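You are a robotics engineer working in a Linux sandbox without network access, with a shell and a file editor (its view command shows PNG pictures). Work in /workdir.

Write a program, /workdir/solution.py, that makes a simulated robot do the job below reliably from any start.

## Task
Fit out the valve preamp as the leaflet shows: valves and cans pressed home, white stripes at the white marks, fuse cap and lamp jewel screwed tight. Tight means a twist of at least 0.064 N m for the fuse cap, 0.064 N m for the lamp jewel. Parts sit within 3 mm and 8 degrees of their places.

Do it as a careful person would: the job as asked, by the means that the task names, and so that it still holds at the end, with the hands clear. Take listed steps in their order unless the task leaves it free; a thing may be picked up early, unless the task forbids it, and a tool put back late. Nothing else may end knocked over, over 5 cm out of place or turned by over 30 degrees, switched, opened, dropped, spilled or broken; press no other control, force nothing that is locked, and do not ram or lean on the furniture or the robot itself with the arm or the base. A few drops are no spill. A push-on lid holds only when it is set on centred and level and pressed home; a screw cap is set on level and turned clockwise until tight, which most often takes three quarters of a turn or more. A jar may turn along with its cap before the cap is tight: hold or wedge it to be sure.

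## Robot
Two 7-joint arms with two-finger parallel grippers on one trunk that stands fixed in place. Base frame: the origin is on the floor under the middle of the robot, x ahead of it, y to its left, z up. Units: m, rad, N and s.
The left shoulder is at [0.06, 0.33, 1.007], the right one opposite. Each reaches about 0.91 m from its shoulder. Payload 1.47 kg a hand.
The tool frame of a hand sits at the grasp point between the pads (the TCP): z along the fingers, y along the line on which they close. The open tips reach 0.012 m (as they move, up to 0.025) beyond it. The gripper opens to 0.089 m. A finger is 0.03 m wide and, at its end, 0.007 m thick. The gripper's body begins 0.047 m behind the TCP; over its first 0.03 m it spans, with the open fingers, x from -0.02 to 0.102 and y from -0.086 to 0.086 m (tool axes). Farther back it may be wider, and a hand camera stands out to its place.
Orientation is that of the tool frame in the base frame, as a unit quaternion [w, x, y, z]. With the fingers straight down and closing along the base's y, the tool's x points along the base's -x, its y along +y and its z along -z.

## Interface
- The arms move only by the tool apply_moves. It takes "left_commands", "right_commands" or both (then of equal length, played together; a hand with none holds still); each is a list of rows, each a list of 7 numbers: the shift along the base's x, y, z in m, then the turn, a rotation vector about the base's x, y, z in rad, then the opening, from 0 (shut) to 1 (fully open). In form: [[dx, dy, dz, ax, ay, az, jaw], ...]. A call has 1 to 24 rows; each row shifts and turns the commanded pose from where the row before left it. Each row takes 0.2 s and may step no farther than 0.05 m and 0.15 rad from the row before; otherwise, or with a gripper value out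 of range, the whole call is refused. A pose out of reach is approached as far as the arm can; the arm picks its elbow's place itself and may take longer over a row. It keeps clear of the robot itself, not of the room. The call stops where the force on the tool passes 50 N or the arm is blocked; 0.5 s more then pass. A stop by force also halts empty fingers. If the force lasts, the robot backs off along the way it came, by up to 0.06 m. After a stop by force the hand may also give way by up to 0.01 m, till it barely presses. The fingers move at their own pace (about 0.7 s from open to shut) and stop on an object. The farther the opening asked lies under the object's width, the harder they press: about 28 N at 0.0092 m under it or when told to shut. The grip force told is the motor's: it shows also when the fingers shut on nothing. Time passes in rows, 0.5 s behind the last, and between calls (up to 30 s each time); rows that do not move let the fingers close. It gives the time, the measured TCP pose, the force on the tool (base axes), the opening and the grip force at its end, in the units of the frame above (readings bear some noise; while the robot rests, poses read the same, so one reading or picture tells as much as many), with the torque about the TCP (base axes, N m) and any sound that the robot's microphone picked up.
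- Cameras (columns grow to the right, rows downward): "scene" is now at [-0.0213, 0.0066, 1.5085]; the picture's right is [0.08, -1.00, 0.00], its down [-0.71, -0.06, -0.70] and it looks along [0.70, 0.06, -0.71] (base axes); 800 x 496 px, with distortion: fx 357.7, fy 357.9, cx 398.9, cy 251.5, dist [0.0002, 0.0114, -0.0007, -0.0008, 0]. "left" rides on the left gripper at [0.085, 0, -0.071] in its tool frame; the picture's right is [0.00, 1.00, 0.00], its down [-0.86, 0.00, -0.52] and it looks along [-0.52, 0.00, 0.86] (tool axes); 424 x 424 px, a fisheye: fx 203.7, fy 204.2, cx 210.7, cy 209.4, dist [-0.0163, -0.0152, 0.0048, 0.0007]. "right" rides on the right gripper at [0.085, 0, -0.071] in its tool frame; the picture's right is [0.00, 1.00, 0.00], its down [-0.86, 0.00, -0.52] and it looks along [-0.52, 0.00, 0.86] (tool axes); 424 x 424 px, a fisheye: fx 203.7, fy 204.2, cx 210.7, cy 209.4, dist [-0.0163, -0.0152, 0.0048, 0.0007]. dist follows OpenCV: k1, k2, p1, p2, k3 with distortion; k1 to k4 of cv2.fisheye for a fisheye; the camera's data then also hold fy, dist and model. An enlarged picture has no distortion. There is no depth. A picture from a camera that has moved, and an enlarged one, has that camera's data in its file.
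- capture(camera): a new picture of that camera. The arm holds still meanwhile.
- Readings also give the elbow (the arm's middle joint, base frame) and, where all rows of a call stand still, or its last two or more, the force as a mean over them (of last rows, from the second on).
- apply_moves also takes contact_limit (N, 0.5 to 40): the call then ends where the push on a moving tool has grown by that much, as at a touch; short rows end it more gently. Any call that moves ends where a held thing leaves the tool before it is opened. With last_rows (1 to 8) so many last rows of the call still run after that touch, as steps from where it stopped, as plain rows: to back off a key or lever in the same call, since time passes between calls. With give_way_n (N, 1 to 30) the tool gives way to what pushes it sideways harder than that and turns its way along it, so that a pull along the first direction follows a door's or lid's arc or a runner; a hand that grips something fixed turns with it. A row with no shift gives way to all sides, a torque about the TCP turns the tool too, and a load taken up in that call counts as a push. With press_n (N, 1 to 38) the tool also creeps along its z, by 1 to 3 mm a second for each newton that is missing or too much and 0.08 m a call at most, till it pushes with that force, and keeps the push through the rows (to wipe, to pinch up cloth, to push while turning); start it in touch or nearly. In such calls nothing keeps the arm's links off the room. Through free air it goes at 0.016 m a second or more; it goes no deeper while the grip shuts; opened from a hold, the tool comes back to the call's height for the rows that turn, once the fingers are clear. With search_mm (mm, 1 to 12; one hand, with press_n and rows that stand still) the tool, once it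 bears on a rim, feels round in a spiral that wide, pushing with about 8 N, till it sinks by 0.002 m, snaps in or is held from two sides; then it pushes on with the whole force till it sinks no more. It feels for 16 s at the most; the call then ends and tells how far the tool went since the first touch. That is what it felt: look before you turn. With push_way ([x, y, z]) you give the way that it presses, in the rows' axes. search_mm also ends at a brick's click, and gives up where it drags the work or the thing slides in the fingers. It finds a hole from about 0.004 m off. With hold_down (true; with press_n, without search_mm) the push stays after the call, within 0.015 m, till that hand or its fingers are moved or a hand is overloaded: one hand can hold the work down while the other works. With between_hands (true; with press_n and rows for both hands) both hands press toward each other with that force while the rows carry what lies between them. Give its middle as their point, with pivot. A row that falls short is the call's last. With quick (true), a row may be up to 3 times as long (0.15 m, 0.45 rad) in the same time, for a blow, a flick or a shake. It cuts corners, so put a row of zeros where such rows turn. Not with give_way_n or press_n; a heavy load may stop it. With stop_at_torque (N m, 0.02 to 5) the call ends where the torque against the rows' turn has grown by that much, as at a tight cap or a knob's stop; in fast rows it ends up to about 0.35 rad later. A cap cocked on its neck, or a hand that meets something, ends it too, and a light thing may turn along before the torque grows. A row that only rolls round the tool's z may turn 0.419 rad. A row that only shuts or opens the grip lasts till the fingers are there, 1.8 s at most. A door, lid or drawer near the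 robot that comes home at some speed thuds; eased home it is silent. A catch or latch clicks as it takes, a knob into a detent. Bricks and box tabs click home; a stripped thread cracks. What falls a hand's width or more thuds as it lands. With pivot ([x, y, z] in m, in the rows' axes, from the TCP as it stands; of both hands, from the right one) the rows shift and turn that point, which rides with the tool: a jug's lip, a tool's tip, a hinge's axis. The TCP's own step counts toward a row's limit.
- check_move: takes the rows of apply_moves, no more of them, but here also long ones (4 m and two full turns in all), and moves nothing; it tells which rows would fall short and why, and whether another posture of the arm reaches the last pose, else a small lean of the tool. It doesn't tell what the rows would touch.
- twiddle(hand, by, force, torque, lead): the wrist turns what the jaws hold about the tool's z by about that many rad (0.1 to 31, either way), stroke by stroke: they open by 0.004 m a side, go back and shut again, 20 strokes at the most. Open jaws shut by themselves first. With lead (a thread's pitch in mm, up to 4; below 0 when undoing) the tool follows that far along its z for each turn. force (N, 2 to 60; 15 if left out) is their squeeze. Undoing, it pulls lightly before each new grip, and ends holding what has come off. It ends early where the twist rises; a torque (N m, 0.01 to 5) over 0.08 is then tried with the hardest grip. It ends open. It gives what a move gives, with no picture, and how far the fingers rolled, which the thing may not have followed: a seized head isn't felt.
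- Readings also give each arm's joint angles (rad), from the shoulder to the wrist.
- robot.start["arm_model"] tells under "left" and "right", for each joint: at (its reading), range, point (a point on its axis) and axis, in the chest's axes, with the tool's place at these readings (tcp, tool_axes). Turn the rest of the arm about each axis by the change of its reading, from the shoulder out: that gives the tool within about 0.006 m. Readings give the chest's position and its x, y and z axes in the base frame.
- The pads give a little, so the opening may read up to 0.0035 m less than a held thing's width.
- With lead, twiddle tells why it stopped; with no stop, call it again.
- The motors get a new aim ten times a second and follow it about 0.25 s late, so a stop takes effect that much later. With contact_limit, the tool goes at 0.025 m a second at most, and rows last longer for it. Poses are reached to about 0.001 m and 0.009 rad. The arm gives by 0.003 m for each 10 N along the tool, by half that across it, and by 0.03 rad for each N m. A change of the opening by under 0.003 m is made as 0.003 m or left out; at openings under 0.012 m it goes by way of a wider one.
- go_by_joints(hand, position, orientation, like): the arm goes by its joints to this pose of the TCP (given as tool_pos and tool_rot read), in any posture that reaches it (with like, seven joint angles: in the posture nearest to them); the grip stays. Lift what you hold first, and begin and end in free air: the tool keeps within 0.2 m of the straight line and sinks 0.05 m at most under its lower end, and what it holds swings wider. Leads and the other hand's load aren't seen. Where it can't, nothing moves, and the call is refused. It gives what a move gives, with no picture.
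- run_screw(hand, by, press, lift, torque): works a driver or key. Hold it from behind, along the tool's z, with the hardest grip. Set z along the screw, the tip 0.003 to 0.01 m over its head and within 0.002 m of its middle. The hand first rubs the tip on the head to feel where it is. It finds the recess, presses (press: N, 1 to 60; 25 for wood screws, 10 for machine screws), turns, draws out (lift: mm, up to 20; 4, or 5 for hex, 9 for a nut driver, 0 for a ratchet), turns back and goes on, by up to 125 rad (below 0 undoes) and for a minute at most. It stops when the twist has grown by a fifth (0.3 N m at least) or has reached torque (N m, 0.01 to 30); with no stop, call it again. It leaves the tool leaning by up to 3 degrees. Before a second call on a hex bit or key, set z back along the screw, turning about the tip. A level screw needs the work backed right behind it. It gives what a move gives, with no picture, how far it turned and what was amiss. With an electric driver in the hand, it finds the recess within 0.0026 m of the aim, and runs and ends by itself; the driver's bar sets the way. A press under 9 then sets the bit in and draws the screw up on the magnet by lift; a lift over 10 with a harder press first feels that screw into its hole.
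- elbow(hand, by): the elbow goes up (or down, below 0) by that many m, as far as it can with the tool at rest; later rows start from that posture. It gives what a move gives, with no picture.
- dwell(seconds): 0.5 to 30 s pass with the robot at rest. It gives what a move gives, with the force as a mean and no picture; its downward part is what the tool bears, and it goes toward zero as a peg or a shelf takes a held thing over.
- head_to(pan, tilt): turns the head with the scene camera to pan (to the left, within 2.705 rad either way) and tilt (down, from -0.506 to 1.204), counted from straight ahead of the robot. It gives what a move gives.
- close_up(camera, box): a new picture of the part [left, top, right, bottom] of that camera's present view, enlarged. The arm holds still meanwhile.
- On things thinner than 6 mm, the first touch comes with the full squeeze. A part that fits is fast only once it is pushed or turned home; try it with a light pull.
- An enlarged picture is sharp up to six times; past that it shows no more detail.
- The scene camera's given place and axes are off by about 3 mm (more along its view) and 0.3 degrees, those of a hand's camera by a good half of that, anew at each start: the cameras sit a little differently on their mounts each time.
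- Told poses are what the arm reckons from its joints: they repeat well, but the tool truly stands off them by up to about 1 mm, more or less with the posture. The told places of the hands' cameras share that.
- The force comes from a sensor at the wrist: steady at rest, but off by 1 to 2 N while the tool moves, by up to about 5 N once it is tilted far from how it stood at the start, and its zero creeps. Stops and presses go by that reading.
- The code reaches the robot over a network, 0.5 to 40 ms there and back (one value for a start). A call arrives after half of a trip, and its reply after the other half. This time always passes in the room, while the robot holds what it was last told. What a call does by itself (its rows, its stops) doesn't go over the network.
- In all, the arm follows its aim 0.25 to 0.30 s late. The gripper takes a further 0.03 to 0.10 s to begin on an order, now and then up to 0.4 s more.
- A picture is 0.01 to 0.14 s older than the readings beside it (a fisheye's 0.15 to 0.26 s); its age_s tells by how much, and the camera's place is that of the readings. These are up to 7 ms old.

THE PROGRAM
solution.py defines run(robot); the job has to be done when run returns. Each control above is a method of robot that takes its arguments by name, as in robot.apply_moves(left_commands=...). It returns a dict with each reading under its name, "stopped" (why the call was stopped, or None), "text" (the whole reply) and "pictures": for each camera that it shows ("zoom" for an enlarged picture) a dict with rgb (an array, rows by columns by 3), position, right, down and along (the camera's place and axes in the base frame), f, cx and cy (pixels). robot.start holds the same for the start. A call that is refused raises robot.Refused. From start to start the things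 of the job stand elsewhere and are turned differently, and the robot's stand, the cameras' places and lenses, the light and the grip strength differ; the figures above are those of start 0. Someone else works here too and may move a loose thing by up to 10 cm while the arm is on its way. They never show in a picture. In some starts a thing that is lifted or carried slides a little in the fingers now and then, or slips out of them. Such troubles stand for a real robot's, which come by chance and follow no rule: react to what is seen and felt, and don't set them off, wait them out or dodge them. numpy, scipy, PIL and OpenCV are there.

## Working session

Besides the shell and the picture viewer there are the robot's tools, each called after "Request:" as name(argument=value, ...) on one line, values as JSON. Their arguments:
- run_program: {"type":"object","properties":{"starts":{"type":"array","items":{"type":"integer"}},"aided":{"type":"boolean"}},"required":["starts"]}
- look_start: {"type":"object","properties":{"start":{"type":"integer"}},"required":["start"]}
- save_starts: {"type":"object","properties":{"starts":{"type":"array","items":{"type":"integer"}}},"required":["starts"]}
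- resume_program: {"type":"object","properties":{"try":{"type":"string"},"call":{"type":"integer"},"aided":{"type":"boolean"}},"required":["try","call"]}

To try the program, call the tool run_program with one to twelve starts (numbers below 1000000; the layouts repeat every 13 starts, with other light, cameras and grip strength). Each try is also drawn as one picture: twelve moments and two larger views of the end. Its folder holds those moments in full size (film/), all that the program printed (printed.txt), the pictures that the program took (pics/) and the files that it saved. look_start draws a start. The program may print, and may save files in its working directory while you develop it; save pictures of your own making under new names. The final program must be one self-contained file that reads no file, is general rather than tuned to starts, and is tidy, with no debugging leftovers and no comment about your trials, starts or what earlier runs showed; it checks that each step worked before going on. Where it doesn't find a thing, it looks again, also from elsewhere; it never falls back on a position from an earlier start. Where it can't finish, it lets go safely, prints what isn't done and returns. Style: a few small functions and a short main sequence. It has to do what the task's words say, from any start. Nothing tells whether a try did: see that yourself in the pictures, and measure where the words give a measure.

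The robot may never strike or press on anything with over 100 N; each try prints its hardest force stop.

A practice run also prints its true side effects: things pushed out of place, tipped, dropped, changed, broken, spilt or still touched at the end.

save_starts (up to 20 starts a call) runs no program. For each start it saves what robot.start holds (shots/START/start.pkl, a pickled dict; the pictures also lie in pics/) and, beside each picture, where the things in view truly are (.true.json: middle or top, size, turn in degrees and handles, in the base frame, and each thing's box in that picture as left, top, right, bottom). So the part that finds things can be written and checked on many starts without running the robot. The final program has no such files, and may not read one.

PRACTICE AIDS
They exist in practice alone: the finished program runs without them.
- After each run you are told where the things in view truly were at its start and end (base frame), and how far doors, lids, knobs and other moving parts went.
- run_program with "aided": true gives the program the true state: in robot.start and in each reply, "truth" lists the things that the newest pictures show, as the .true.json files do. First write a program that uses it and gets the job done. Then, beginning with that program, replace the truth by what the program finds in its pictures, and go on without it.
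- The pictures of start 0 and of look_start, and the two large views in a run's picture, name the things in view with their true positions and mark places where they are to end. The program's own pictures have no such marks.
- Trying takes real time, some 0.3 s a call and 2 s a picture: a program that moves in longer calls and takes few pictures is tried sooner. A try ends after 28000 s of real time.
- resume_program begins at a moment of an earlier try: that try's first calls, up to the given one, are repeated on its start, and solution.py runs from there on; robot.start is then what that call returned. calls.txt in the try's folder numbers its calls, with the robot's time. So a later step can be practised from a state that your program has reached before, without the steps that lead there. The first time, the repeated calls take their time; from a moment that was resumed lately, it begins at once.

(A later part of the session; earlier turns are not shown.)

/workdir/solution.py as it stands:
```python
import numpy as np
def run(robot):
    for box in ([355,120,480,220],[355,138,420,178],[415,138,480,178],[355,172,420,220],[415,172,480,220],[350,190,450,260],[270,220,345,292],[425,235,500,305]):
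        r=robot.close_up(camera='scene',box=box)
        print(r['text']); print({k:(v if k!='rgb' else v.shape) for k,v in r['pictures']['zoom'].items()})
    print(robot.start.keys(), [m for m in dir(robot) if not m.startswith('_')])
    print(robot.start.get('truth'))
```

View /workdir/tmp/a.png

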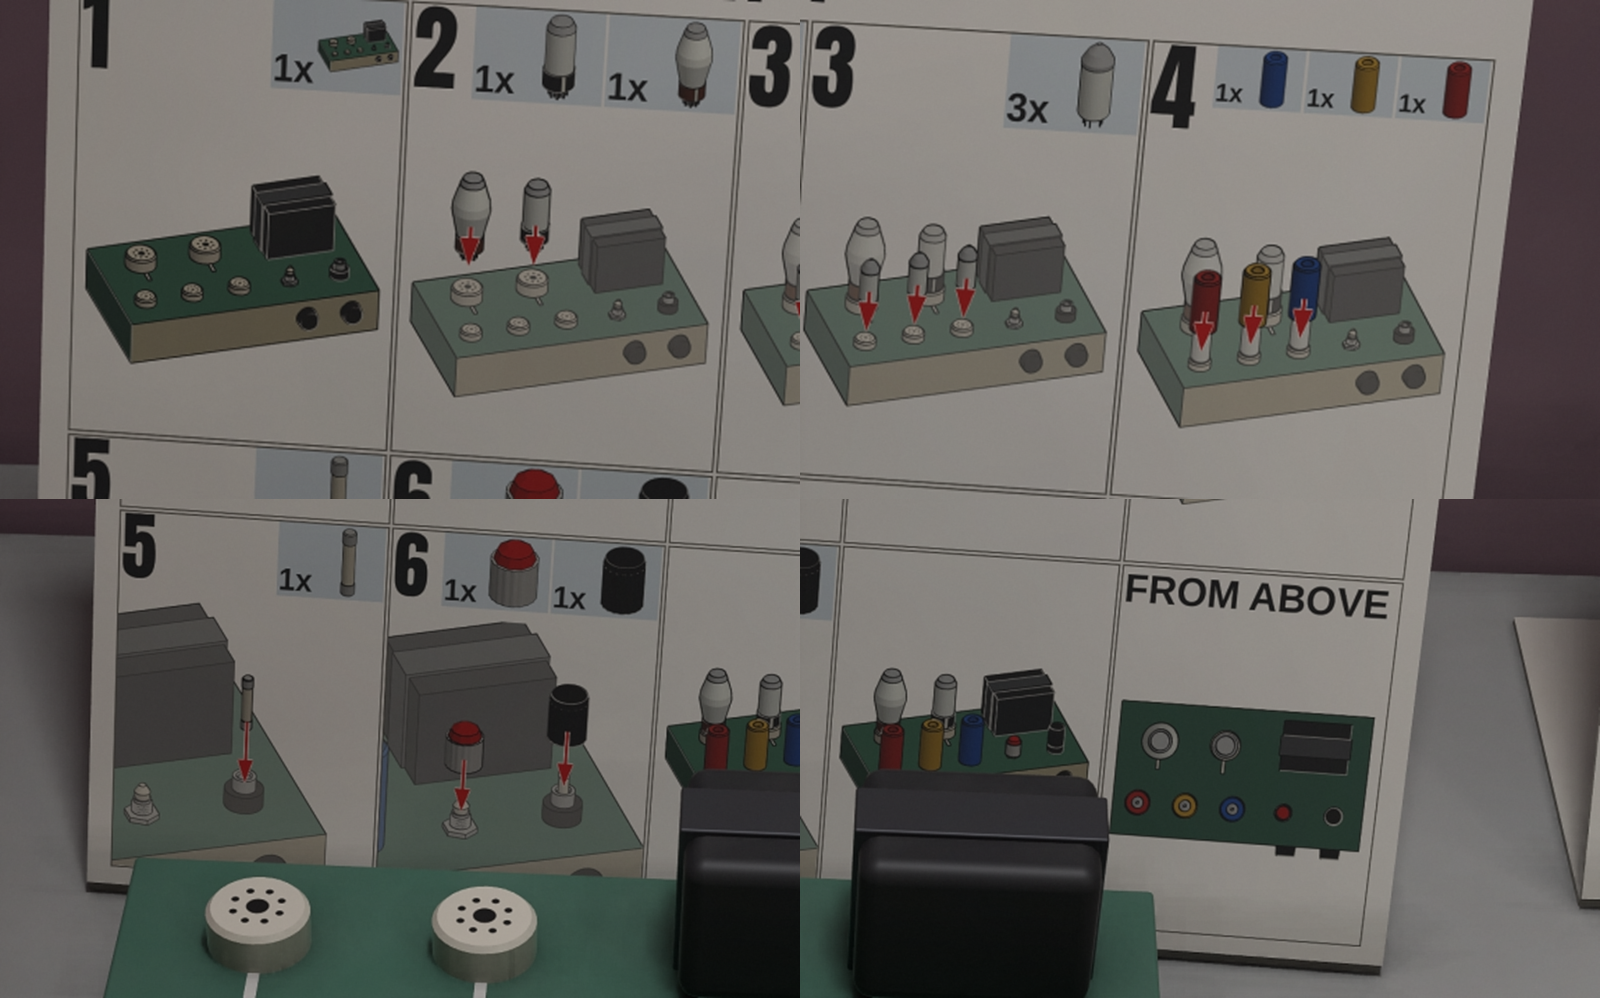

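View /workdir/tmp/b.png

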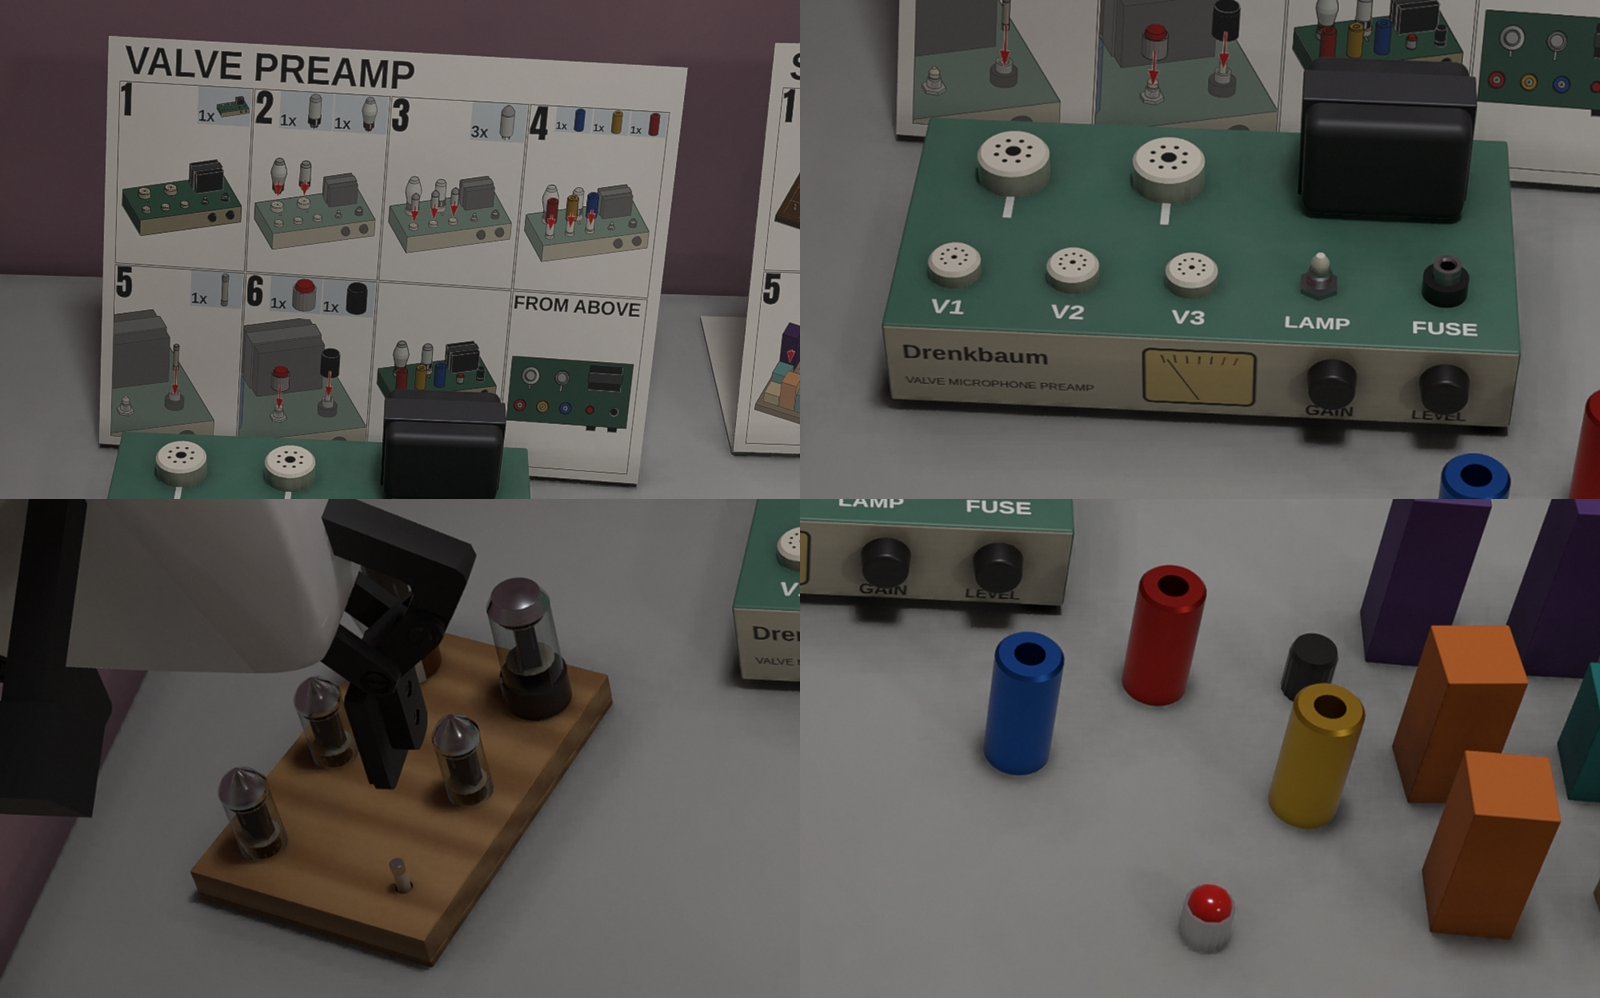

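```bash
cd /workdir; mkdir -p dev; cat > dev/lib0.py <<'EOF'
import numpy as np, cv2, pickle
from scipy.spatial.transform import Rotation as Rot
np.set_printoptions(precision=4, suppress=True, linewidth=160)
FULL=0.0889
def frame(az, tilt):
    """camera on top/outer side"""
    return (Rot.from_euler('z',az,degrees=True)*Rot.from_euler('y',-tilt,degrees=True)*Rot.from_euler('x',180,degrees=True))
class Bot:
    def __init__(s, robot):
        s.r=robot; s.last=robot.start; s.jaw={h:min(1,robot.start[h+'_width']/FULL) for h in('left','right')}; s.log=[]
    def pose(s,h):
        q=s.last[h+'_tool_rot']; return np.array(s.last[h+'_tool_pos']),Rot.from_quat([*q[1:],q[0]])
    def ft(s,h): return np.array(s.last[h+'_ft_force']),np.array(s.last[h+'_moment'])
    def rows(s,h,rows,**kw):
        for i in range(0,len(rows),24):
            s.last=s.r.apply_moves(**{h+'_commands':[list(map(float,r)) for r in rows[i:i+24]]},**kw)
            if s.last['stopped']: print('  stopped:',s.last['stopped']); break
        return s.last['stopped']
    def step(s,h,d=(0,0,0),w=(0,0,0),ds=0.04,dw=0.12,**kw):
        d=np.array(d,float);w=np.array(w,float)
        n=max(1,int(np.ceil(max(np.linalg.norm(d)/ds,np.linalg.norm(w)/dw))))
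        return s.rows(h,[[*(d/n),*(w/n),s.jaw[h]]]*n,**kw)
    def go(s,h,p=None,R=None,fix=1,**kw):
        for k in range(1+fix):
            p0,R0=s.pose(h)
            d=np.zeros(3) if p is None else np.array(p)-p0
            w=np.zeros(3) if R is None else (R*R0.inv()).as_rotvec()
            if k and np.linalg.norm(d)<3e-4 and np.linalg.norm(w)<3e-3: break
            if k: print('  fix',d,w)
            st=s.step(h,d,w,**kw)
            if st: return st
    def grip(s,h,w):
        s.jaw[h]=float(np.clip(w/FULL,0,1)); s.rows(h,[[0]*6+[s.jaw[h]]]); return s.last[h+'_width']
    def flip(s,h):
        j=s.last[h+'_joint angles'][6]; sg=1 if h=='left' else -1
        s.step(h,w=(0,0,-np.sign(j)*sg*np.pi),dw=0.4)
    def show(s,h,tag=''):
        l=s.last; print(tag,'t',l['clock'],'p',l[h+'_tool_pos'],'F',l[h+'_ft_force'],'M',l[h+'_moment'],'w',l[h+'_width'],l[h+'_finger_force'],'|',[x for x in l['text'].split('\n') if not x.startswith(('left_','right_','clock','chest','head'))])
    def cap(s,c):
        r=s.r.capture(camera=c); s.cam=r['pictures'][c]; s.truth=r.get('truth'); return s.cam
    def zoom(s,c,p,size,cam=None):
        cam=cam or s.cam
        u=project(cam,p); f=cam['f']*size/np.linalg.norm(np.array(p)-cam['position'])/2
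        H,W=cam['rgb'].shape[:2]
        box=[max(0,u[0]-f),max(0,u[1]-f),min(W,u[0]+f),min(H,u[1]+f)]
        r=s.r.close_up(camera=c,box=[int(round(b)) for b in box]); return r['pictures']['zoom']
def project(c,P):
    P=np.asarray(P,float); d=P-c['position']
    x,y,z=d@np.asarray(c['right']),d@np.asarray(c['down']),d@np.asarray(c['along'])
    if c.get('model')=='fisheye':
        r=np.hypot(x,y)+1e-12; t=np.arctan2(r,z); k=c['dist']
        t=t*(1+k[0]*t**2+k[1]*t**4+k[2]*t**6+k[3]*t**8); a,b=x*t/r,y*t/r
    else:
        a,b=x/z,y/z
        if 'dist' in c:
            k=c['dist']; r2=a*a+b*b; g=1+k[0]*r2+k[1]*r2**2+k[4]*r2**3
            a,b=a*g+2*k[2]*a*b+k[3]*(r2+2*a*a),b*g+k[2]*(r2+2*b*b)+2*k[3]*a*b
    return np.stack([c['cx']+c['f']*a,c['cy']+c.get('fy',c['f'])*b],-1)
def truth(st,name): return [t for t in st['truth'] if t['name']==name]
def local(t,x,y,z):
    a=np.radians(t['yaw']); c=t['centre']
    return np.array([c[0]+x*np.cos(a)-y*np.sin(a),c[1]+x*np.sin(a)+y*np.cos(a),z])
EOF
cat > dev/e1.py <<'EOF'
def run(robot):
    b=Bot(robot); st=robot.start
    amp=truth(st,'valve preamp')[0]; hold=truth(st,'valve holder')[0]
    h='left'
    b.flip(h); b.show(h,'flip'); print(b.last['text'])
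    c=np.array(hold['centre'])
    b.go(h,[c[0]-0.05,c[1]-0.02,0.92],frame(0,30)); b.show(h,'hold'); print(b.last['left_joint angles'],b.last['left_elbow'])
    b.cap(h); z=b.zoom(h,c+[0,0,0.03],0.26); print({k:(v if k!='rgb' else v.shape) for k,v in z.items()})
    for n in('output valve','rectifier valve'):
        t=truth(st,n)[0]; b.zoom(h,t['centre'],0.12)
    b.zoom(h,truth(st,'small valve')[0]['centre'],0.08)
    for (x,y,zz,az,tl) in [(-0.06,-0.07,0.90,-15,45),(0.02,-0.1,0.93,-25,45),(-0.12,-0.1,0.93,-10,40)]:
        b.go(h,local(amp,x,y,zz),frame(az,tl)); b.show(h,'amp'); print(b.last['left_joint angles'],b.last['left_elbow'])
        b.cap(h)
        b.zoom(h,local(amp,-0.06,0,0.79),0.2); b.zoom(h,local(amp,0.07,-0.02,0.79),0.2)
    b.cap('scene')
EOF
cat dev/lib0.py dev/e1.py > solution.py
```

```text
(no output)
```

Request:
run_program(starts=[1], aided=true)

```text
start 1: the program ran to its end; ended at 15 s after 24 calls; force stops 0; side effects: none; picture: runs/004_start1/film.png
truly, at the start (base frame, m): valve preamp middle [0.811, 0.031, 0.797], turned -91.0 degrees; output valve middle [0.728, 0.343, 0.799], turned -52.0 degrees; rectifier valve middle [0.707, 0.274, 0.789], turned -157.0 degrees; small valve middle [0.644, 0.293, 0.782], turned -107.0 degrees; small valve middle [0.664, 0.362, 0.782], turned -107.0 degrees; small valve middle [0.607, 0.379, 0.782], turned -107.0 degrees; shield can middle [0.693, -0.159, 0.772], turned -103.0 degrees; shield can middle [0.623, -0.22, 0.772], turned -111.0 degrees; shield can middle [0.648, -0.093, 0.772], turned -101.0 degrees; fuse cap middle [0.693, -0.229, 0.753], turned -115.0 degrees; lamp jewel middle [0.551, -0.168, 0.752], turned -108.0 degrees; door lever middle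 [0.339, 0.522, 1.021], turned to -0.0 degrees (shut 0.0, open 40.0); short block middle [0.567, -0.572, 0.755], turned -92.0 degrees; short block middle [0.569, -0.5, 0.755], turned -88.0 degrees; short block middle [0.566, -0.644, 0.755], turned -94.0 degrees; valve holder middle [0.658, 0.326, 0.75], turned -107.0 degrees
truly, at the end (base frame, m): valve preamp middle [0.811, 0.031, 0.797], turned -91.0 degrees; output valve middle [0.728, 0.343, 0.799], turned -52.0 degrees; rectifier valve middle [0.707, 0.274, 0.789], turned -157.0 degrees; small valve middle [0.644, 0.293, 0.782], turned -107.0 degrees; small valve middle [0.664, 0.362, 0.782], turned -107.0 degrees; small valve middle [0.607, 0.379, 0.782], turned -107.0 degrees; shield can middle [0.693, -0.159, 0.772], turned -103.0 degrees; shield can middle [0.623, -0.22, 0.772], turned -111.0 degrees; shield can middle [0.648, -0.093, 0.772], turned -101.0 degrees; fuse cap middle [0.693, -0.229, 0.753], turned -115.0 degrees; lamp jewel middle [0.551, -0.168, 0.752], turned -108.0 degrees; valve holder middle [0.658, 0.326, 0.75], turned -107.0 degrees; short block middle [0.567, -0.572, 0.755], turned -92.0 degrees; short block middle [0.569, -0.5, 0.755], turned -88.0 degrees; preamp leaflet middle [1.029, -0.008, 0.873], turned -94.0 degrees; short block middle [0.566, -0.644, 0.755], turned -94.0 degrees
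truly, parts that move: door lever turns from 0 (shut) to 40 (open) degrees: -0 at the start, -0 to -0 on the way, -0 at the end
flip t 2.2 p [0.4274, 0.2662, 1.0326] F [-0.3, 0.0, 0.0] M [0.0, -0.05, -0.02] w 0.0887 0.1 | ["left joints allow a turn about the tool's z of: [3.316, -4.014]"]
clock: 2.2
left_tool_pos: [0.4274, 0.2662, 1.0326]
left_tool_rot: [0.001, 1.0, 0.001, -0.002]
left_ft_force: [-0.3, 0.0, 0.0]
left_moment: [0.0, -0.05, -0.02]
left_width: 0.0887
left_finger_force: 0.1
left_joint angles: [-0.073, -0.365, 0.208, 2.206, 0.079, 1.297, 0.101]
left_elbow: [0.0041, 0.3149, 1.299]
right_tool_pos: [0.3943, -0.5505, 1.0666]
right_tool_rot: [0.0, 0.0, 1.0, 0.0]
right_ft_force: [0.0, 0.0, -0.1]
right_moment: [0.0, 0.0, 0.0]
right_width: 0.0887
right_finger_force: 0.1
right_joint angles: [-0.878, -0.278, 0.255, 2.032, 0.07, 1.379, 2.496]
right_elbow: [0.05, -0.2968, 1.3028]
left joints allow a turn about the tool's z of: [3.316, -4.014]
chest position: [0.0, 0.0, 1.007]
chest axes: [[1.0, 0.0, 0.0], [0.0, 1.0, 0.0], [0.0, 0.0, 1.0]]
head pan, tilt: [0.047, 0.801]
  fix [-0.0003  0.0005 -0.0007] [0.0009 0.0003 0.0044]
hold t 4.7 p [0.6078, 0.3072, 0.9197] F [0.4, 0.1, 0.2] M [-0.02, 0.05, -0.02] w 0.0887 0.0 | ["left joints allow a turn about the tool's z of: [3.316, -2.967]"]
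[-0.14, 0.065, 0.175, 2.337, -0.152, 0.216, 0.175] [0.1311, 0.3309, 1.2961]
{'position': array([0.6463, 0.306 , 1.0236]), 'right': array([ 0.0025, -1.    , -0.004 ]), 'down': array([-0.9999, -0.0026,  0.017 ]), 'along': array([-0.017 ,  0.0039, -0.9999]), 'f': 299.5, 'cx': 251.7, 'cy': 246.0, 'age_s': 0.209, 'rgb': (424, 424, 3)}
  fix [-0.0002  0.0009 -0.0002] [-0.0001  0.0011  0.0007]
amp t 7.6 p [0.7418, 0.0923, 0.8997] F [0.0, 0.3, 0.1] M [-0.03, 0.01, -0.04] w 0.0887 0.2 | ["left joints allow a turn about the tool's z of: [4.189, -3.84]"]
[0.342, 0.592, -0.07, 1.785, -0.529, -0.024, 0.571] [0.2558, 0.264, 1.2209]
  fix [-0.0006 -0.0009  0.0011] [-0.0004 -0.0019 -0.0045]
amp t 11.2 p [0.7094, 0.0109, 0.9312] F [-0.1, -0.3, -0.2] M [0.01, -0.05, 0.01] w 0.0887 0.1 | ["left joints allow a turn about the tool's z of: [4.014, -3.84]"]
[0.284, 0.545, 0.141, 1.772, -0.515, 0.052, 0.438] [0.2461, 0.2679, 1.2309]
  fix [-0.0004 -0.0003  0.0005] [0.0019 0.0049 0.0029]
amp t 14.9 p [0.7134, 0.1535, 0.9302] F [0.2, -0.1, 0.1] M [0.01, 0.02, 0.0] w 0.0887 0.0 | ["left joints allow a turn about the tool's z of: [4.014, -3.665]"]
[0.148, 0.405, 0.089, 1.923, -0.494, 0.136, 0.517] [0.2211, 0.3011, 1.2561]
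```

```bash
cd /workdir; cat > dev/mont.py <<'EOF'
import sys,glob,cv2,numpy as np,os
def mont(files,out,cols=4,cell=424,gain=1.0):
    ims=[]
    for f in files:
        im=cv2.imread(f); s=cell/max(im.shape[:2]); im=cv2.resize(im,None,fx=s,fy=s,interpolation=cv2.INTER_AREA if s<1 else cv2.INTER_CUBIC)
        im=np.clip(im*gain,0,255).astype(np.uint8)
        cv2.putText(im,os.path.basename(f)[:-4],(3,14),0,0.45,(0,255,255),1); ims.append(im)
    H=max(i.shape[0] for i in ims)
    ims=[cv2.copyMakeBorder(i,0,H-i.shape[0],0,cell-i.shape[1],0) for i in ims]
    while len(ims)%cols: ims.append(np.zeros_like(ims[0]))
    cv2.imwrite(out,np.vstack([np.hstack(ims[i:i+cols]) for i in range(0,len(ims),cols)]))
if __name__=='__main__':
    mont(sys.argv[4:],'tmp/m.png',int(sys.argv[1]),int(sys.argv[2]),float(sys.argv[3]))
EOF
ls runs/004_start1/pics/*.png | wc -l; python3 dev/mont.py 4 424 1.3 $(ls runs/004_start1/pics/*.png | tail -n +4)
```

```text
18
```

View /workdir/tmp/m.png

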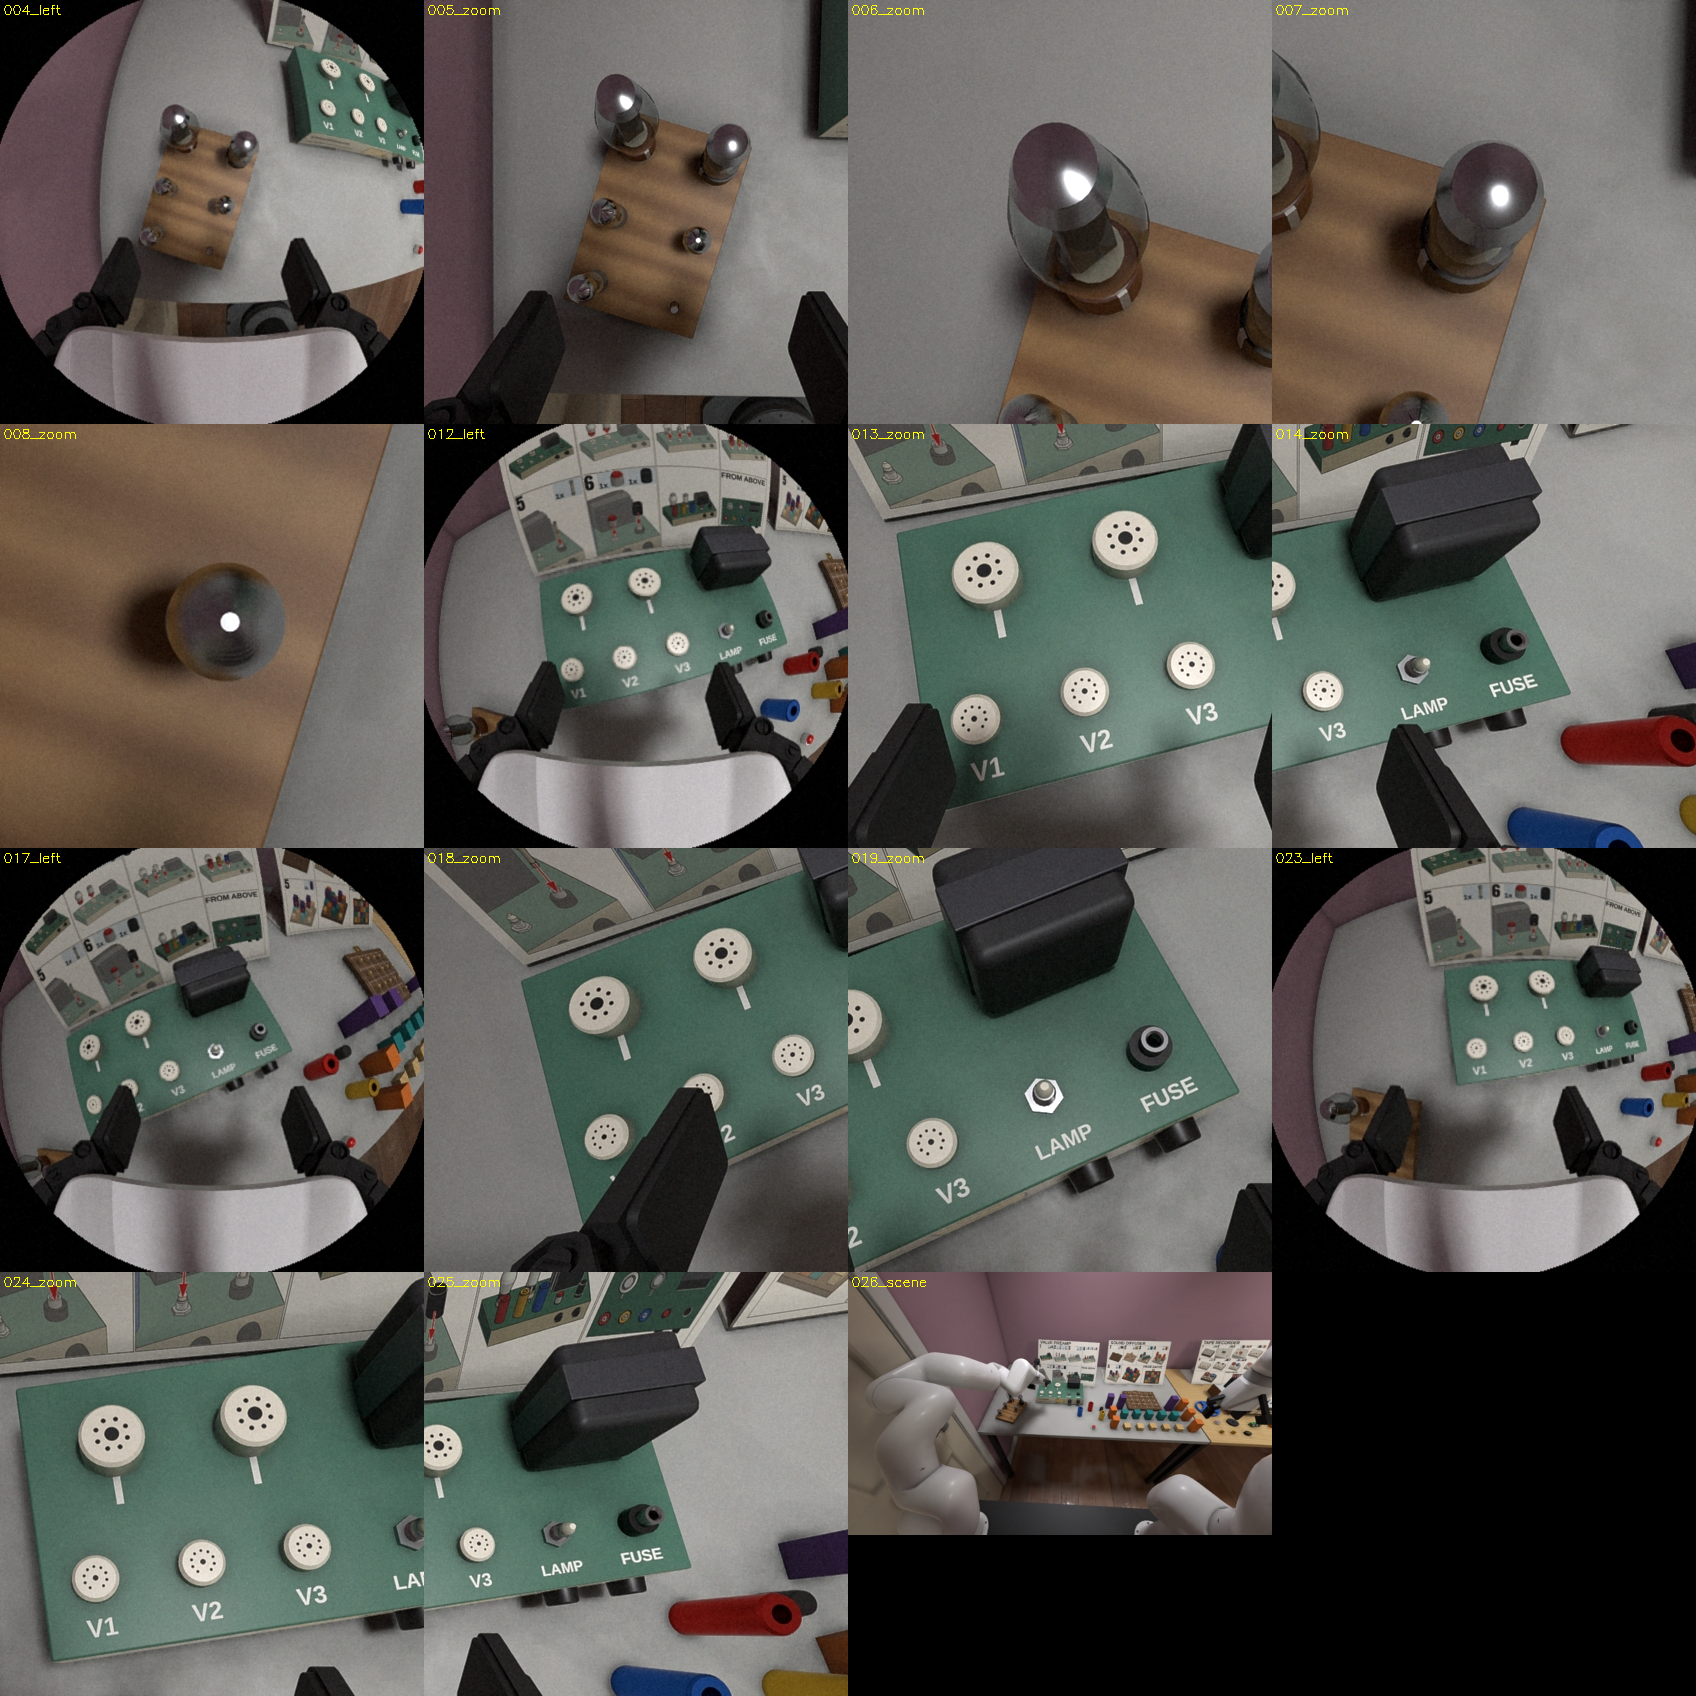

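```bash
cd /workdir; cat > dev/tl.py <<'EOF'
import json,sys; sys.path.insert(0,'/workdir/dev')
from lib0 import *
def load(f):
    c=json.load(open(f[:-4]+'.json'))
    c={k:(np.array(v) if isinstance(v,list) else v) for k,v in c.items()}
    c['rgb']=cv2.imread(f)[...,::-1].copy(); return c
def ray(c,u):
    a=(u[0]-c['cx'])/c['f']; b=(u[1]-c['cy'])/c.get('fy',c['f'])
    assert 'model' not in c
    d=c['along']+a*c['right']+b*c['down']; return d/np.linalg.norm(d)
def tri(obs):
    A=np.zeros((3,3));B=np.zeros(3)
    for c,u in obs:
        d=ray(c,u);M=np.eye(3)-np.outer(d,d);A+=M;B+=M@c['position']
    p=np.linalg.solve(A,B)
    return p,[float(np.linalg.norm(project(c,p)-u).round(2)) for c,u in obs]
def tolocal(p,c,yaw):
    a=np.radians(yaw);d=p[:2]-np.array(c[:2]);return np.array([d[0]*np.cos(a)+d[1]*np.sin(a),-d[0]*np.sin(a)+d[1]*np.cos(a),p[2]])
def ortho(c,ctr,z,size,res,yaw=-90):
    n=int(size[0]/res),int(size[1]/res); a=np.radians(yaw)
    x,y=np.meshgrid((np.arange(n[0])-(n[0]-1)/2)*res,-(np.arange(n[1])-(n[1]-1)/2)*res)
    P=np.stack([ctr[0]+x*np.cos(a)-y*np.sin(a),ctr[1]+x*np.sin(a)+y*np.cos(a),np.full_like(x,z)],-1)
    u=project(c,P).astype(np.float32); return cv2.remap(c['rgb'],u[...,0],u[...,1],cv2.INTER_CUBIC)
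EOF
python3 - <<'EOF'
import sys; sys.path.insert(0,'dev')
from tl import *
C={n:load(f'runs/004_start1/pics/0{n}_zoom.png') for n in (13,14,18,19,24,25)}
def ref(c,u,r=3):
    g=c['rgb'].astype(float).sum(2)
    for _ in range(4):
        x,y=int(round(u[0])),int(round(u[1])); p=g[y-r:y+r+1,x-r:x+r+1]; w=np.clip((p.max()+p.min())/2*1.2-p,0,None)
        yy,xx=np.mgrid[y-r:y+r+1,x-r:x+r+1]; u=np.array([(w*xx).sum(),(w*yy).sum()])/w.sum()
    return u
O={'out':([(13,(136,146)),(18,(173,155)),(24,(112,162))],9),'rect':([(13,(277,114)),(18,(297,105)),(24,(255,141))],8),
'v1':([(13,(126,295)),(18,(181,289)),(24,(96,306))],4),'v2':([(13,(236,267)),(24,(203,289))],4),'v3':([(13,(344,240)),(18,(369,206)),(24,(307,274)),(14,(52,266)),(19,(83,294)),(25,(55,272))],3),
'fuse':([(14,(243,215)),(19,(306,192)),(25,(230,244))],5)}
for k,(o,r) in O.items():
    p,e=tri([(C[n],ref(C[n],u,r)) for n,u in o]); print(k,p,tolocal(p,(0.811,0.031),-91),e)
for k,o in {'bl':[(13,(49,111)),(18,(97,134)),(24,(16,118))],'fr':[(14,(298,269)),(19,(391,243)),(25,(267,295))],'lamptip':[(14,(151,240)),(19,(196,240)),(25,(147,255))],'mark':[(13,(154,213)),(18,(202,211)),(24,(120,232))]}.items():
    p,e=tri([(C[n],np.array(u,float)) for n,u in o]); print(k,p,tolocal(p,(0.811,0.031),-91),e)
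a=ortho(C[24],(0.811,0.031+0.06),0.792,(0.2,0.18),0.00025,-91); b=ortho(C[19],(0.811,0.031-0.06),0.785,(0.2,0.18),0.00025,-91)
cv2.imwrite('tmp/m.png',np.hstack([a,b])[...,::-1])
EOF
```

```text
out [0.8555 0.1272 0.8107] [-0.097   0.0428  0.8107] [1.02, 0.73, 0.69]
rect [0.854  0.0489 0.8113] [-0.0186  0.0427  0.8113] [0.86, 0.53, 0.77]
v1 [0.7806 0.1486 0.8046] [-0.117  -0.0325  0.8046] [1.14, 0.65, 0.51]
v2 [0.7791 0.0918 0.8079] [-0.0602 -0.033   0.8079] [0.05, 0.03]
v3 [0.7784 0.0344 0.806 ] [-0.0029 -0.0327  0.806 ] [0.69, 0.95, 0.58, 0.33, 0.67, 0.21]
fuse [ 0.776  -0.0853  0.8158] [ 0.1169 -0.033   0.8158] [0.17, 0.57, 0.26]
bl [0.8998 0.1758 0.7946] [-0.1463  0.0863  0.7946] [1.01, 0.7, 0.98]
fr [ 0.7365 -0.1188  0.798 ] [ 0.1511 -0.0719  0.798 ] [0.59, 0.34, 0.39]
lamptip [ 0.7767 -0.0254  0.8163] [ 0.057  -0.0334  0.8163] [1.45, 0.5, 1.04]
mark [0.821  0.128  0.7968] [-0.0971  0.0083  0.7968] [0.57, 0.3, 0.26]
```

View /workdir/tmp/m.png

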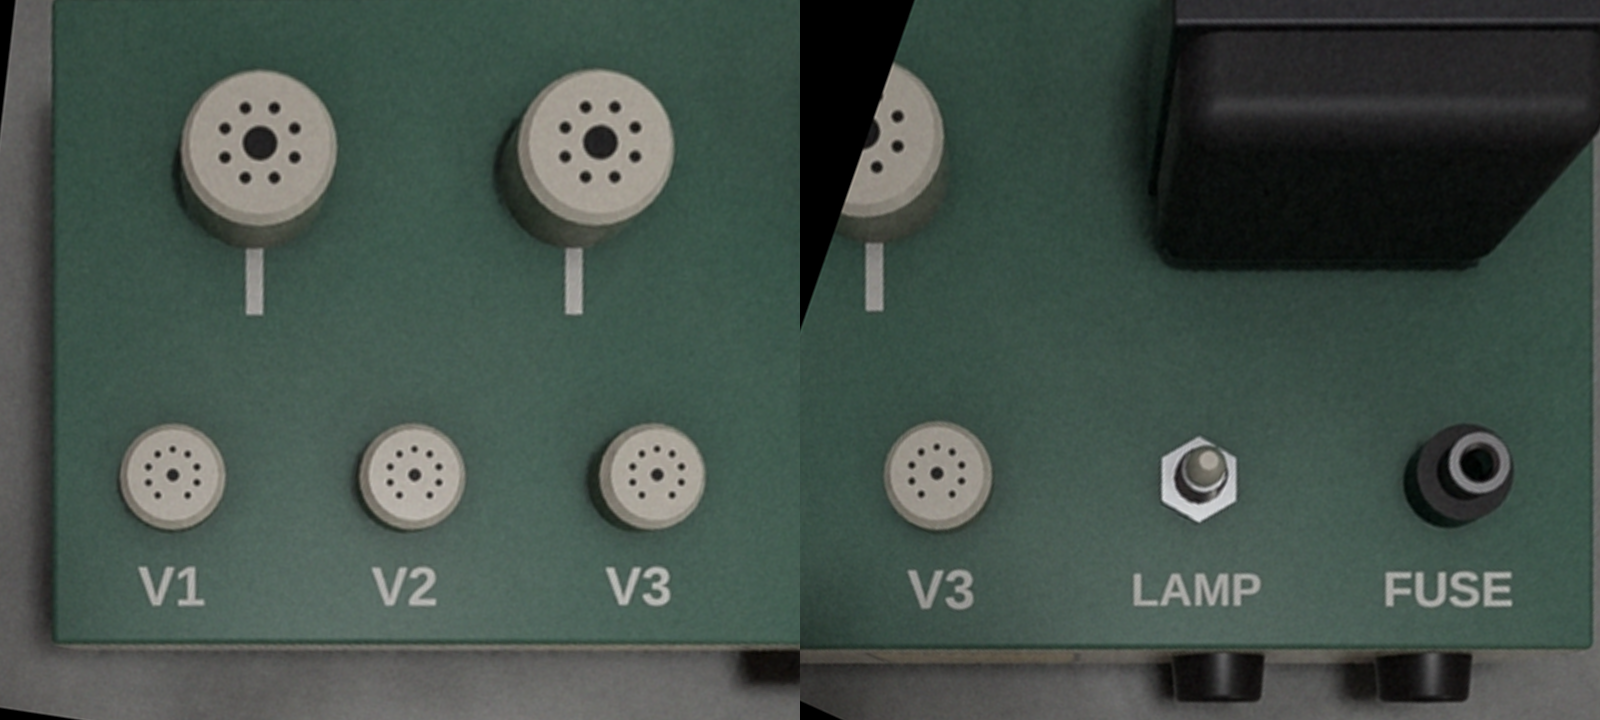

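```bash
cd /workdir; cat >> dev/lib0.py <<'EOF'
SOCK={'out':(-0.098,0.042,0.811),'rect':(-0.02,0.042,0.811),'v1':(-0.118,-0.034,0.805),'v2':(-0.061,-0.034,0.805),'v3':(-0.004,-0.034,0.805),'lamp':(0.056,-0.034,0.816),'fuse':(0.116,-0.034,0.816)}
UP=np.array([0,0,1.])
def tcp_for(p,R,ahead=0.005): return np.array(p)-R.apply([0,0,ahead])
def brief(b,h,tag=''):
    l=b.last; print(tag,'p',l[h+'_tool_pos'],'F',l[h+'_ft_force'],'M',l[h+'_moment'],'w',l[h+'_width'],[x for x in l['text'].split('\n') if not x.startswith(('left','right','clock','chest','head'))] or '')
EOF
cat > dev/e2.py <<'EOF'
def run(robot):
    b=Bot(robot); st=robot.start
    amp=truth(st,'valve preamp')[0]; hold=truth(st,'valve holder')[0]
    h='left'
    b.flip(h)
    c=np.array(hold['centre'])
    b.go(h,[0.52,0.30,0.88],frame(0,45)); b.go(h,[0.56,0.29,0.80],frame(10,85)); brief(b,h,'side')
    b.cap(h)
    for n in('output valve','rectifier valve'):
        t=truth(st,n)[0]; b.zoom(h,t['centre'],0.12)
    b.zoom(h,truth(st,'small valve')[0]['centre'],0.08)
    b.zoom(h,local(hold,0.036,-0.06,0.77),0.05)
    b.go(h,[0.56,0.29,0.90],frame(0,45))
    t=truth(st,'rectifier valve')[0]; p=np.array([*t['centre'][:2],0.803])
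    need=amp['yaw']-t['yaw']; azp=-20; azk=-10; pre=need-(azp-azk)
    R=frame(-pre/2,0); b.grip(h,0.05)
    b.go(h,p+[0,0,0.08],R); b.go(h,tcp_for(p,R),R); brief(b,h,'at'); b.grip(h,0); brief(b,h,'grip'); b.cap(h)
    b.step(h,(0,0,0.002)); brief(b,h,'up'); b.step(h,w=(0,0,np.radians(pre))); brief(b,h,'turn'); b.step(h,(0,0,-0.002)); brief(b,h,'down')
    b.grip(h,0.05); b.step(h,(0,0,0.08))
    R=frame(azk,50); b.go(h,p+[-0.04,0,0.07],R); b.cap(h); b.zoom(h,t['centre'],0.12)
    b.go(h,tcp_for(p,R),R); b.grip(h,0); brief(b,h,'grip'); b.cap(h)
    for i in range(4): b.step(h,(0,0,0.005)); brief(b,h,'lift')
    b.step(h,(0,0,0.08)); b.cap(h); b.zoom(h,b.pose(h)[0],0.1)
    s=local(amp,*SOCK['rect']); R=frame(azp,50)
    q=s+[0,0,0.803-0.746+0.004]
    b.go(h,tcp_for(q,R)+[0,0,0.03],R); brief(b,h,'over'); b.go(h,tcp_for(q,R),R); b.cap(h); b.cap('scene'); b.zoom('scene',s,0.2)
    F0=b.ft(h)[0]
    for i in range(30):
        b.step(h,(0,0,-0.001)); brief(b,h,'dn')
        if b.ft(h)[0][2]-F0[2]>30: break
    b.grip(h,0.05); b.step(h,R.apply([0,0,-0.08])); b.cap(h); b.zoom(h,s,0.12)
    print([t for t in b.truth if 'rect' in t['name']])
EOF
cat dev/lib0.py dev/e2.py > solution.py
```

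```text
(no output)
```

Request:
run_program(starts=[1], aided=true)

```text
start 1: the program ran to its end; ended at 67 s after 77 calls; force stops 0; side effects: none; picture: runs/005_start1/film.png
truly, at the start (base frame, m): valve preamp middle [0.811, 0.031, 0.797], turned -91.0 degrees; output valve middle [0.728, 0.343, 0.799], turned -52.0 degrees; rectifier valve middle [0.707, 0.274, 0.789], turned -157.0 degrees; small valve middle [0.644, 0.293, 0.782], turned -107.0 degrees; small valve middle [0.664, 0.362, 0.782], turned -107.0 degrees; small valve middle [0.607, 0.379, 0.782], turned -107.0 degrees; shield can middle [0.693, -0.159, 0.772], turned -103.0 degrees; shield can middle [0.623, -0.22, 0.772], turned -111.0 degrees; shield can middle [0.648, -0.093, 0.772], turned -101.0 degrees; fuse cap middle [0.693, -0.229, 0.753], turned -115.0 degrees; lamp jewel middle [0.551, -0.168, 0.752], turned -108.0 degrees; door lever middle [0.339, 0.522, 1.021], turned to -0.0 degrees (shut 0.0, open 40.0); short block middle [0.567, -0.572, 0.755], turned -92.0 degrees; short block middle [0.569, -0.5, 0.755], turned -88.0 degrees; short block middle [0.566, -0.644, 0.755], turned -94.0 degrees; valve holder middle [0.658, 0.326, 0.75], turned -107.0 degrees
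truly, at the end (base frame, m): valve preamp middle [0.811, 0.031, 0.797], turned -91.0 degrees; output valve middle [0.728, 0.343, 0.799], turned -52.0 degrees; rectifier valve middle [0.707, 0.274, 0.789], turned -81.0 degrees; small valve middle [0.644, 0.293, 0.782], turned -107.0 degrees; small valve middle [0.664, 0.362, 0.782], turned -107.0 degrees; small valve middle [0.607, 0.379, 0.782], turned -107.0 degrees; shield can middle [0.693, -0.159, 0.772], turned -103.0 degrees; shield can middle [0.623, -0.22, 0.772], turned -111.0 degrees; shield can middle [0.648, -0.093, 0.772], turned -101.0 degrees; fuse cap middle [0.693, -0.229, 0.753], turned -115.0 degrees; lamp jewel middle [0.551, -0.168, 0.752], turned -108.0 degrees; preamp leaflet middle [1.029, -0.008, 0.873], turned -94.0 degrees; valve holder middle [0.658, 0.326, 0.75], turned -107.0 degrees; short block middle [0.567, -0.572, 0.755], turned -92.0 degrees; short block middle [0.569, -0.5, 0.755], turned -88.0 degrees; short block middle [0.566, -0.644, 0.755], turned -94.0 degrees
truly, parts that move: door lever turns from 0 (shut) to 40 (open) degrees: -0 at the start, -0 to -0 on the way, -0 at the end
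.8595] F [0.1, 0.4, 0.1] M [-0.03, 0.02, -0.05] w 0.0 ['hardest press of base, trunk or arm so far: 35 N', 'stops so far: 3']
dn p [0.8495, 0.0511, 0.8592] F [0.2, 0.1, 0.2] M [-0.01, 0.02, -0.03] w 0.0 ['hardest press of base, trunk or arm so far: 35 N', 'stops so far: 3']
dn p [0.8493, 0.0514, 0.858] F [0.2, 0.2, 0.3] M [-0.02, 0.02, -0.04] w 0.0 ['hardest press of base, trunk or arm so far: 35 N', 'stops so far: 3']
dn p [0.8493, 0.0512, 0.857] F [0.0, -0.1, 0.1] M [0.01, -0.01, 0.0] w 0.0 ['hardest press of base, trunk or arm so far: 35 N', 'stops so far: 3']
dn p [0.8493, 0.051, 0.8546] F [0.2, 0.0, 0.0] M [-0.01, 0.01, -0.01] w 0.0 ['hardest press of base, trunk or arm so far: 35 N', 'stops so far: 3']
dn p [0.8493, 0.0511, 0.8547] F [0.0, 0.1, 0.4] M [-0.01, 0.04, -0.02] w 0.0 ['hardest press of base, trunk or arm so far: 35 N', 'stops so far: 3']
dn p [0.8494, 0.0512, 0.8538] F [-0.1, 0.1, 0.4] M [-0.01, 0.01, -0.02] w 0.0 ['hardest press of base, trunk or arm so far: 35 N', 'stops so far: 3']
dn p [0.8494, 0.0514, 0.8529] F [0.2, 0.1, 0.0] M [-0.03, 0.0, -0.02] w 0.0 ['hardest press of base, trunk or arm so far: 35 N', 'stops so far: 3']
dn p [0.8493, 0.0513, 0.8517] F [0.0, 0.1, -0.1] M [-0.03, -0.02, -0.03] w 0.0 ['hardest press of base, trunk or arm so far: 35 N', 'stops so far: 3']
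dn p [0.8495, 0.0512, 0.8506] F [0.2, 0.0, 0.3] M [0.0, 0.04, -0.01] w 0.0 ['hardest press of base, trunk or arm so far: 35 N', 'stops so far: 3']
dn p [0.8496, 0.0514, 0.8497] F [0.2, 0.1, 0.2] M [-0.02, 0.03, -0.02] w 0.0 ['hardest press of base, trunk or arm so far: 35 N', 'stops so far: 3']
dn p [0.8493, 0.0513, 0.8485] F [0.1, -0.1, 0.1] M [0.0, 0.01, -0.01] w 0.0 ['hardest press of base, trunk or arm so far: 35 N', 'stops so far: 3']
dn p [0.8495, 0.0512, 0.8472] F [-0.1, 0.1, 0.4] M [0.0, 0.01, -0.02] w 0.0 ['hardest press of base, trunk or arm so far: 35 N', 'stops so far: 3']
dn p [0.8494, 0.0513, 0.8465] F [0.0, 0.2, 0.2] M [-0.02, 0.01, -0.03] w 0.0 ['hardest press of base, trunk or arm so far: 35 N', 'stops so far: 3']
dn p [0.8494, 0.0513, 0.8453] F [0.0, 0.1, 0.3] M [0.0, 0.03, -0.03] w 0.0 ['hardest press of base, trunk or arm so far: 35 N', 'stops so far: 3']
dn p [0.8497, 0.0514, 0.8444] F [0.2, 0.0, 0.3] M [0.0, 0.04, -0.02] w 0.0 ['hardest press of base, trunk or arm so far: 35 N', 'stops so far: 3']
[{'name': 'rectifier valve', 'centre': [0.707, 0.274, 0.789], 'size': [0.032, 0.032, 0.086], 'yaw': -81.0, 'tilt': 0, 'foot_top_z': [0.746, 0.832]}]
```

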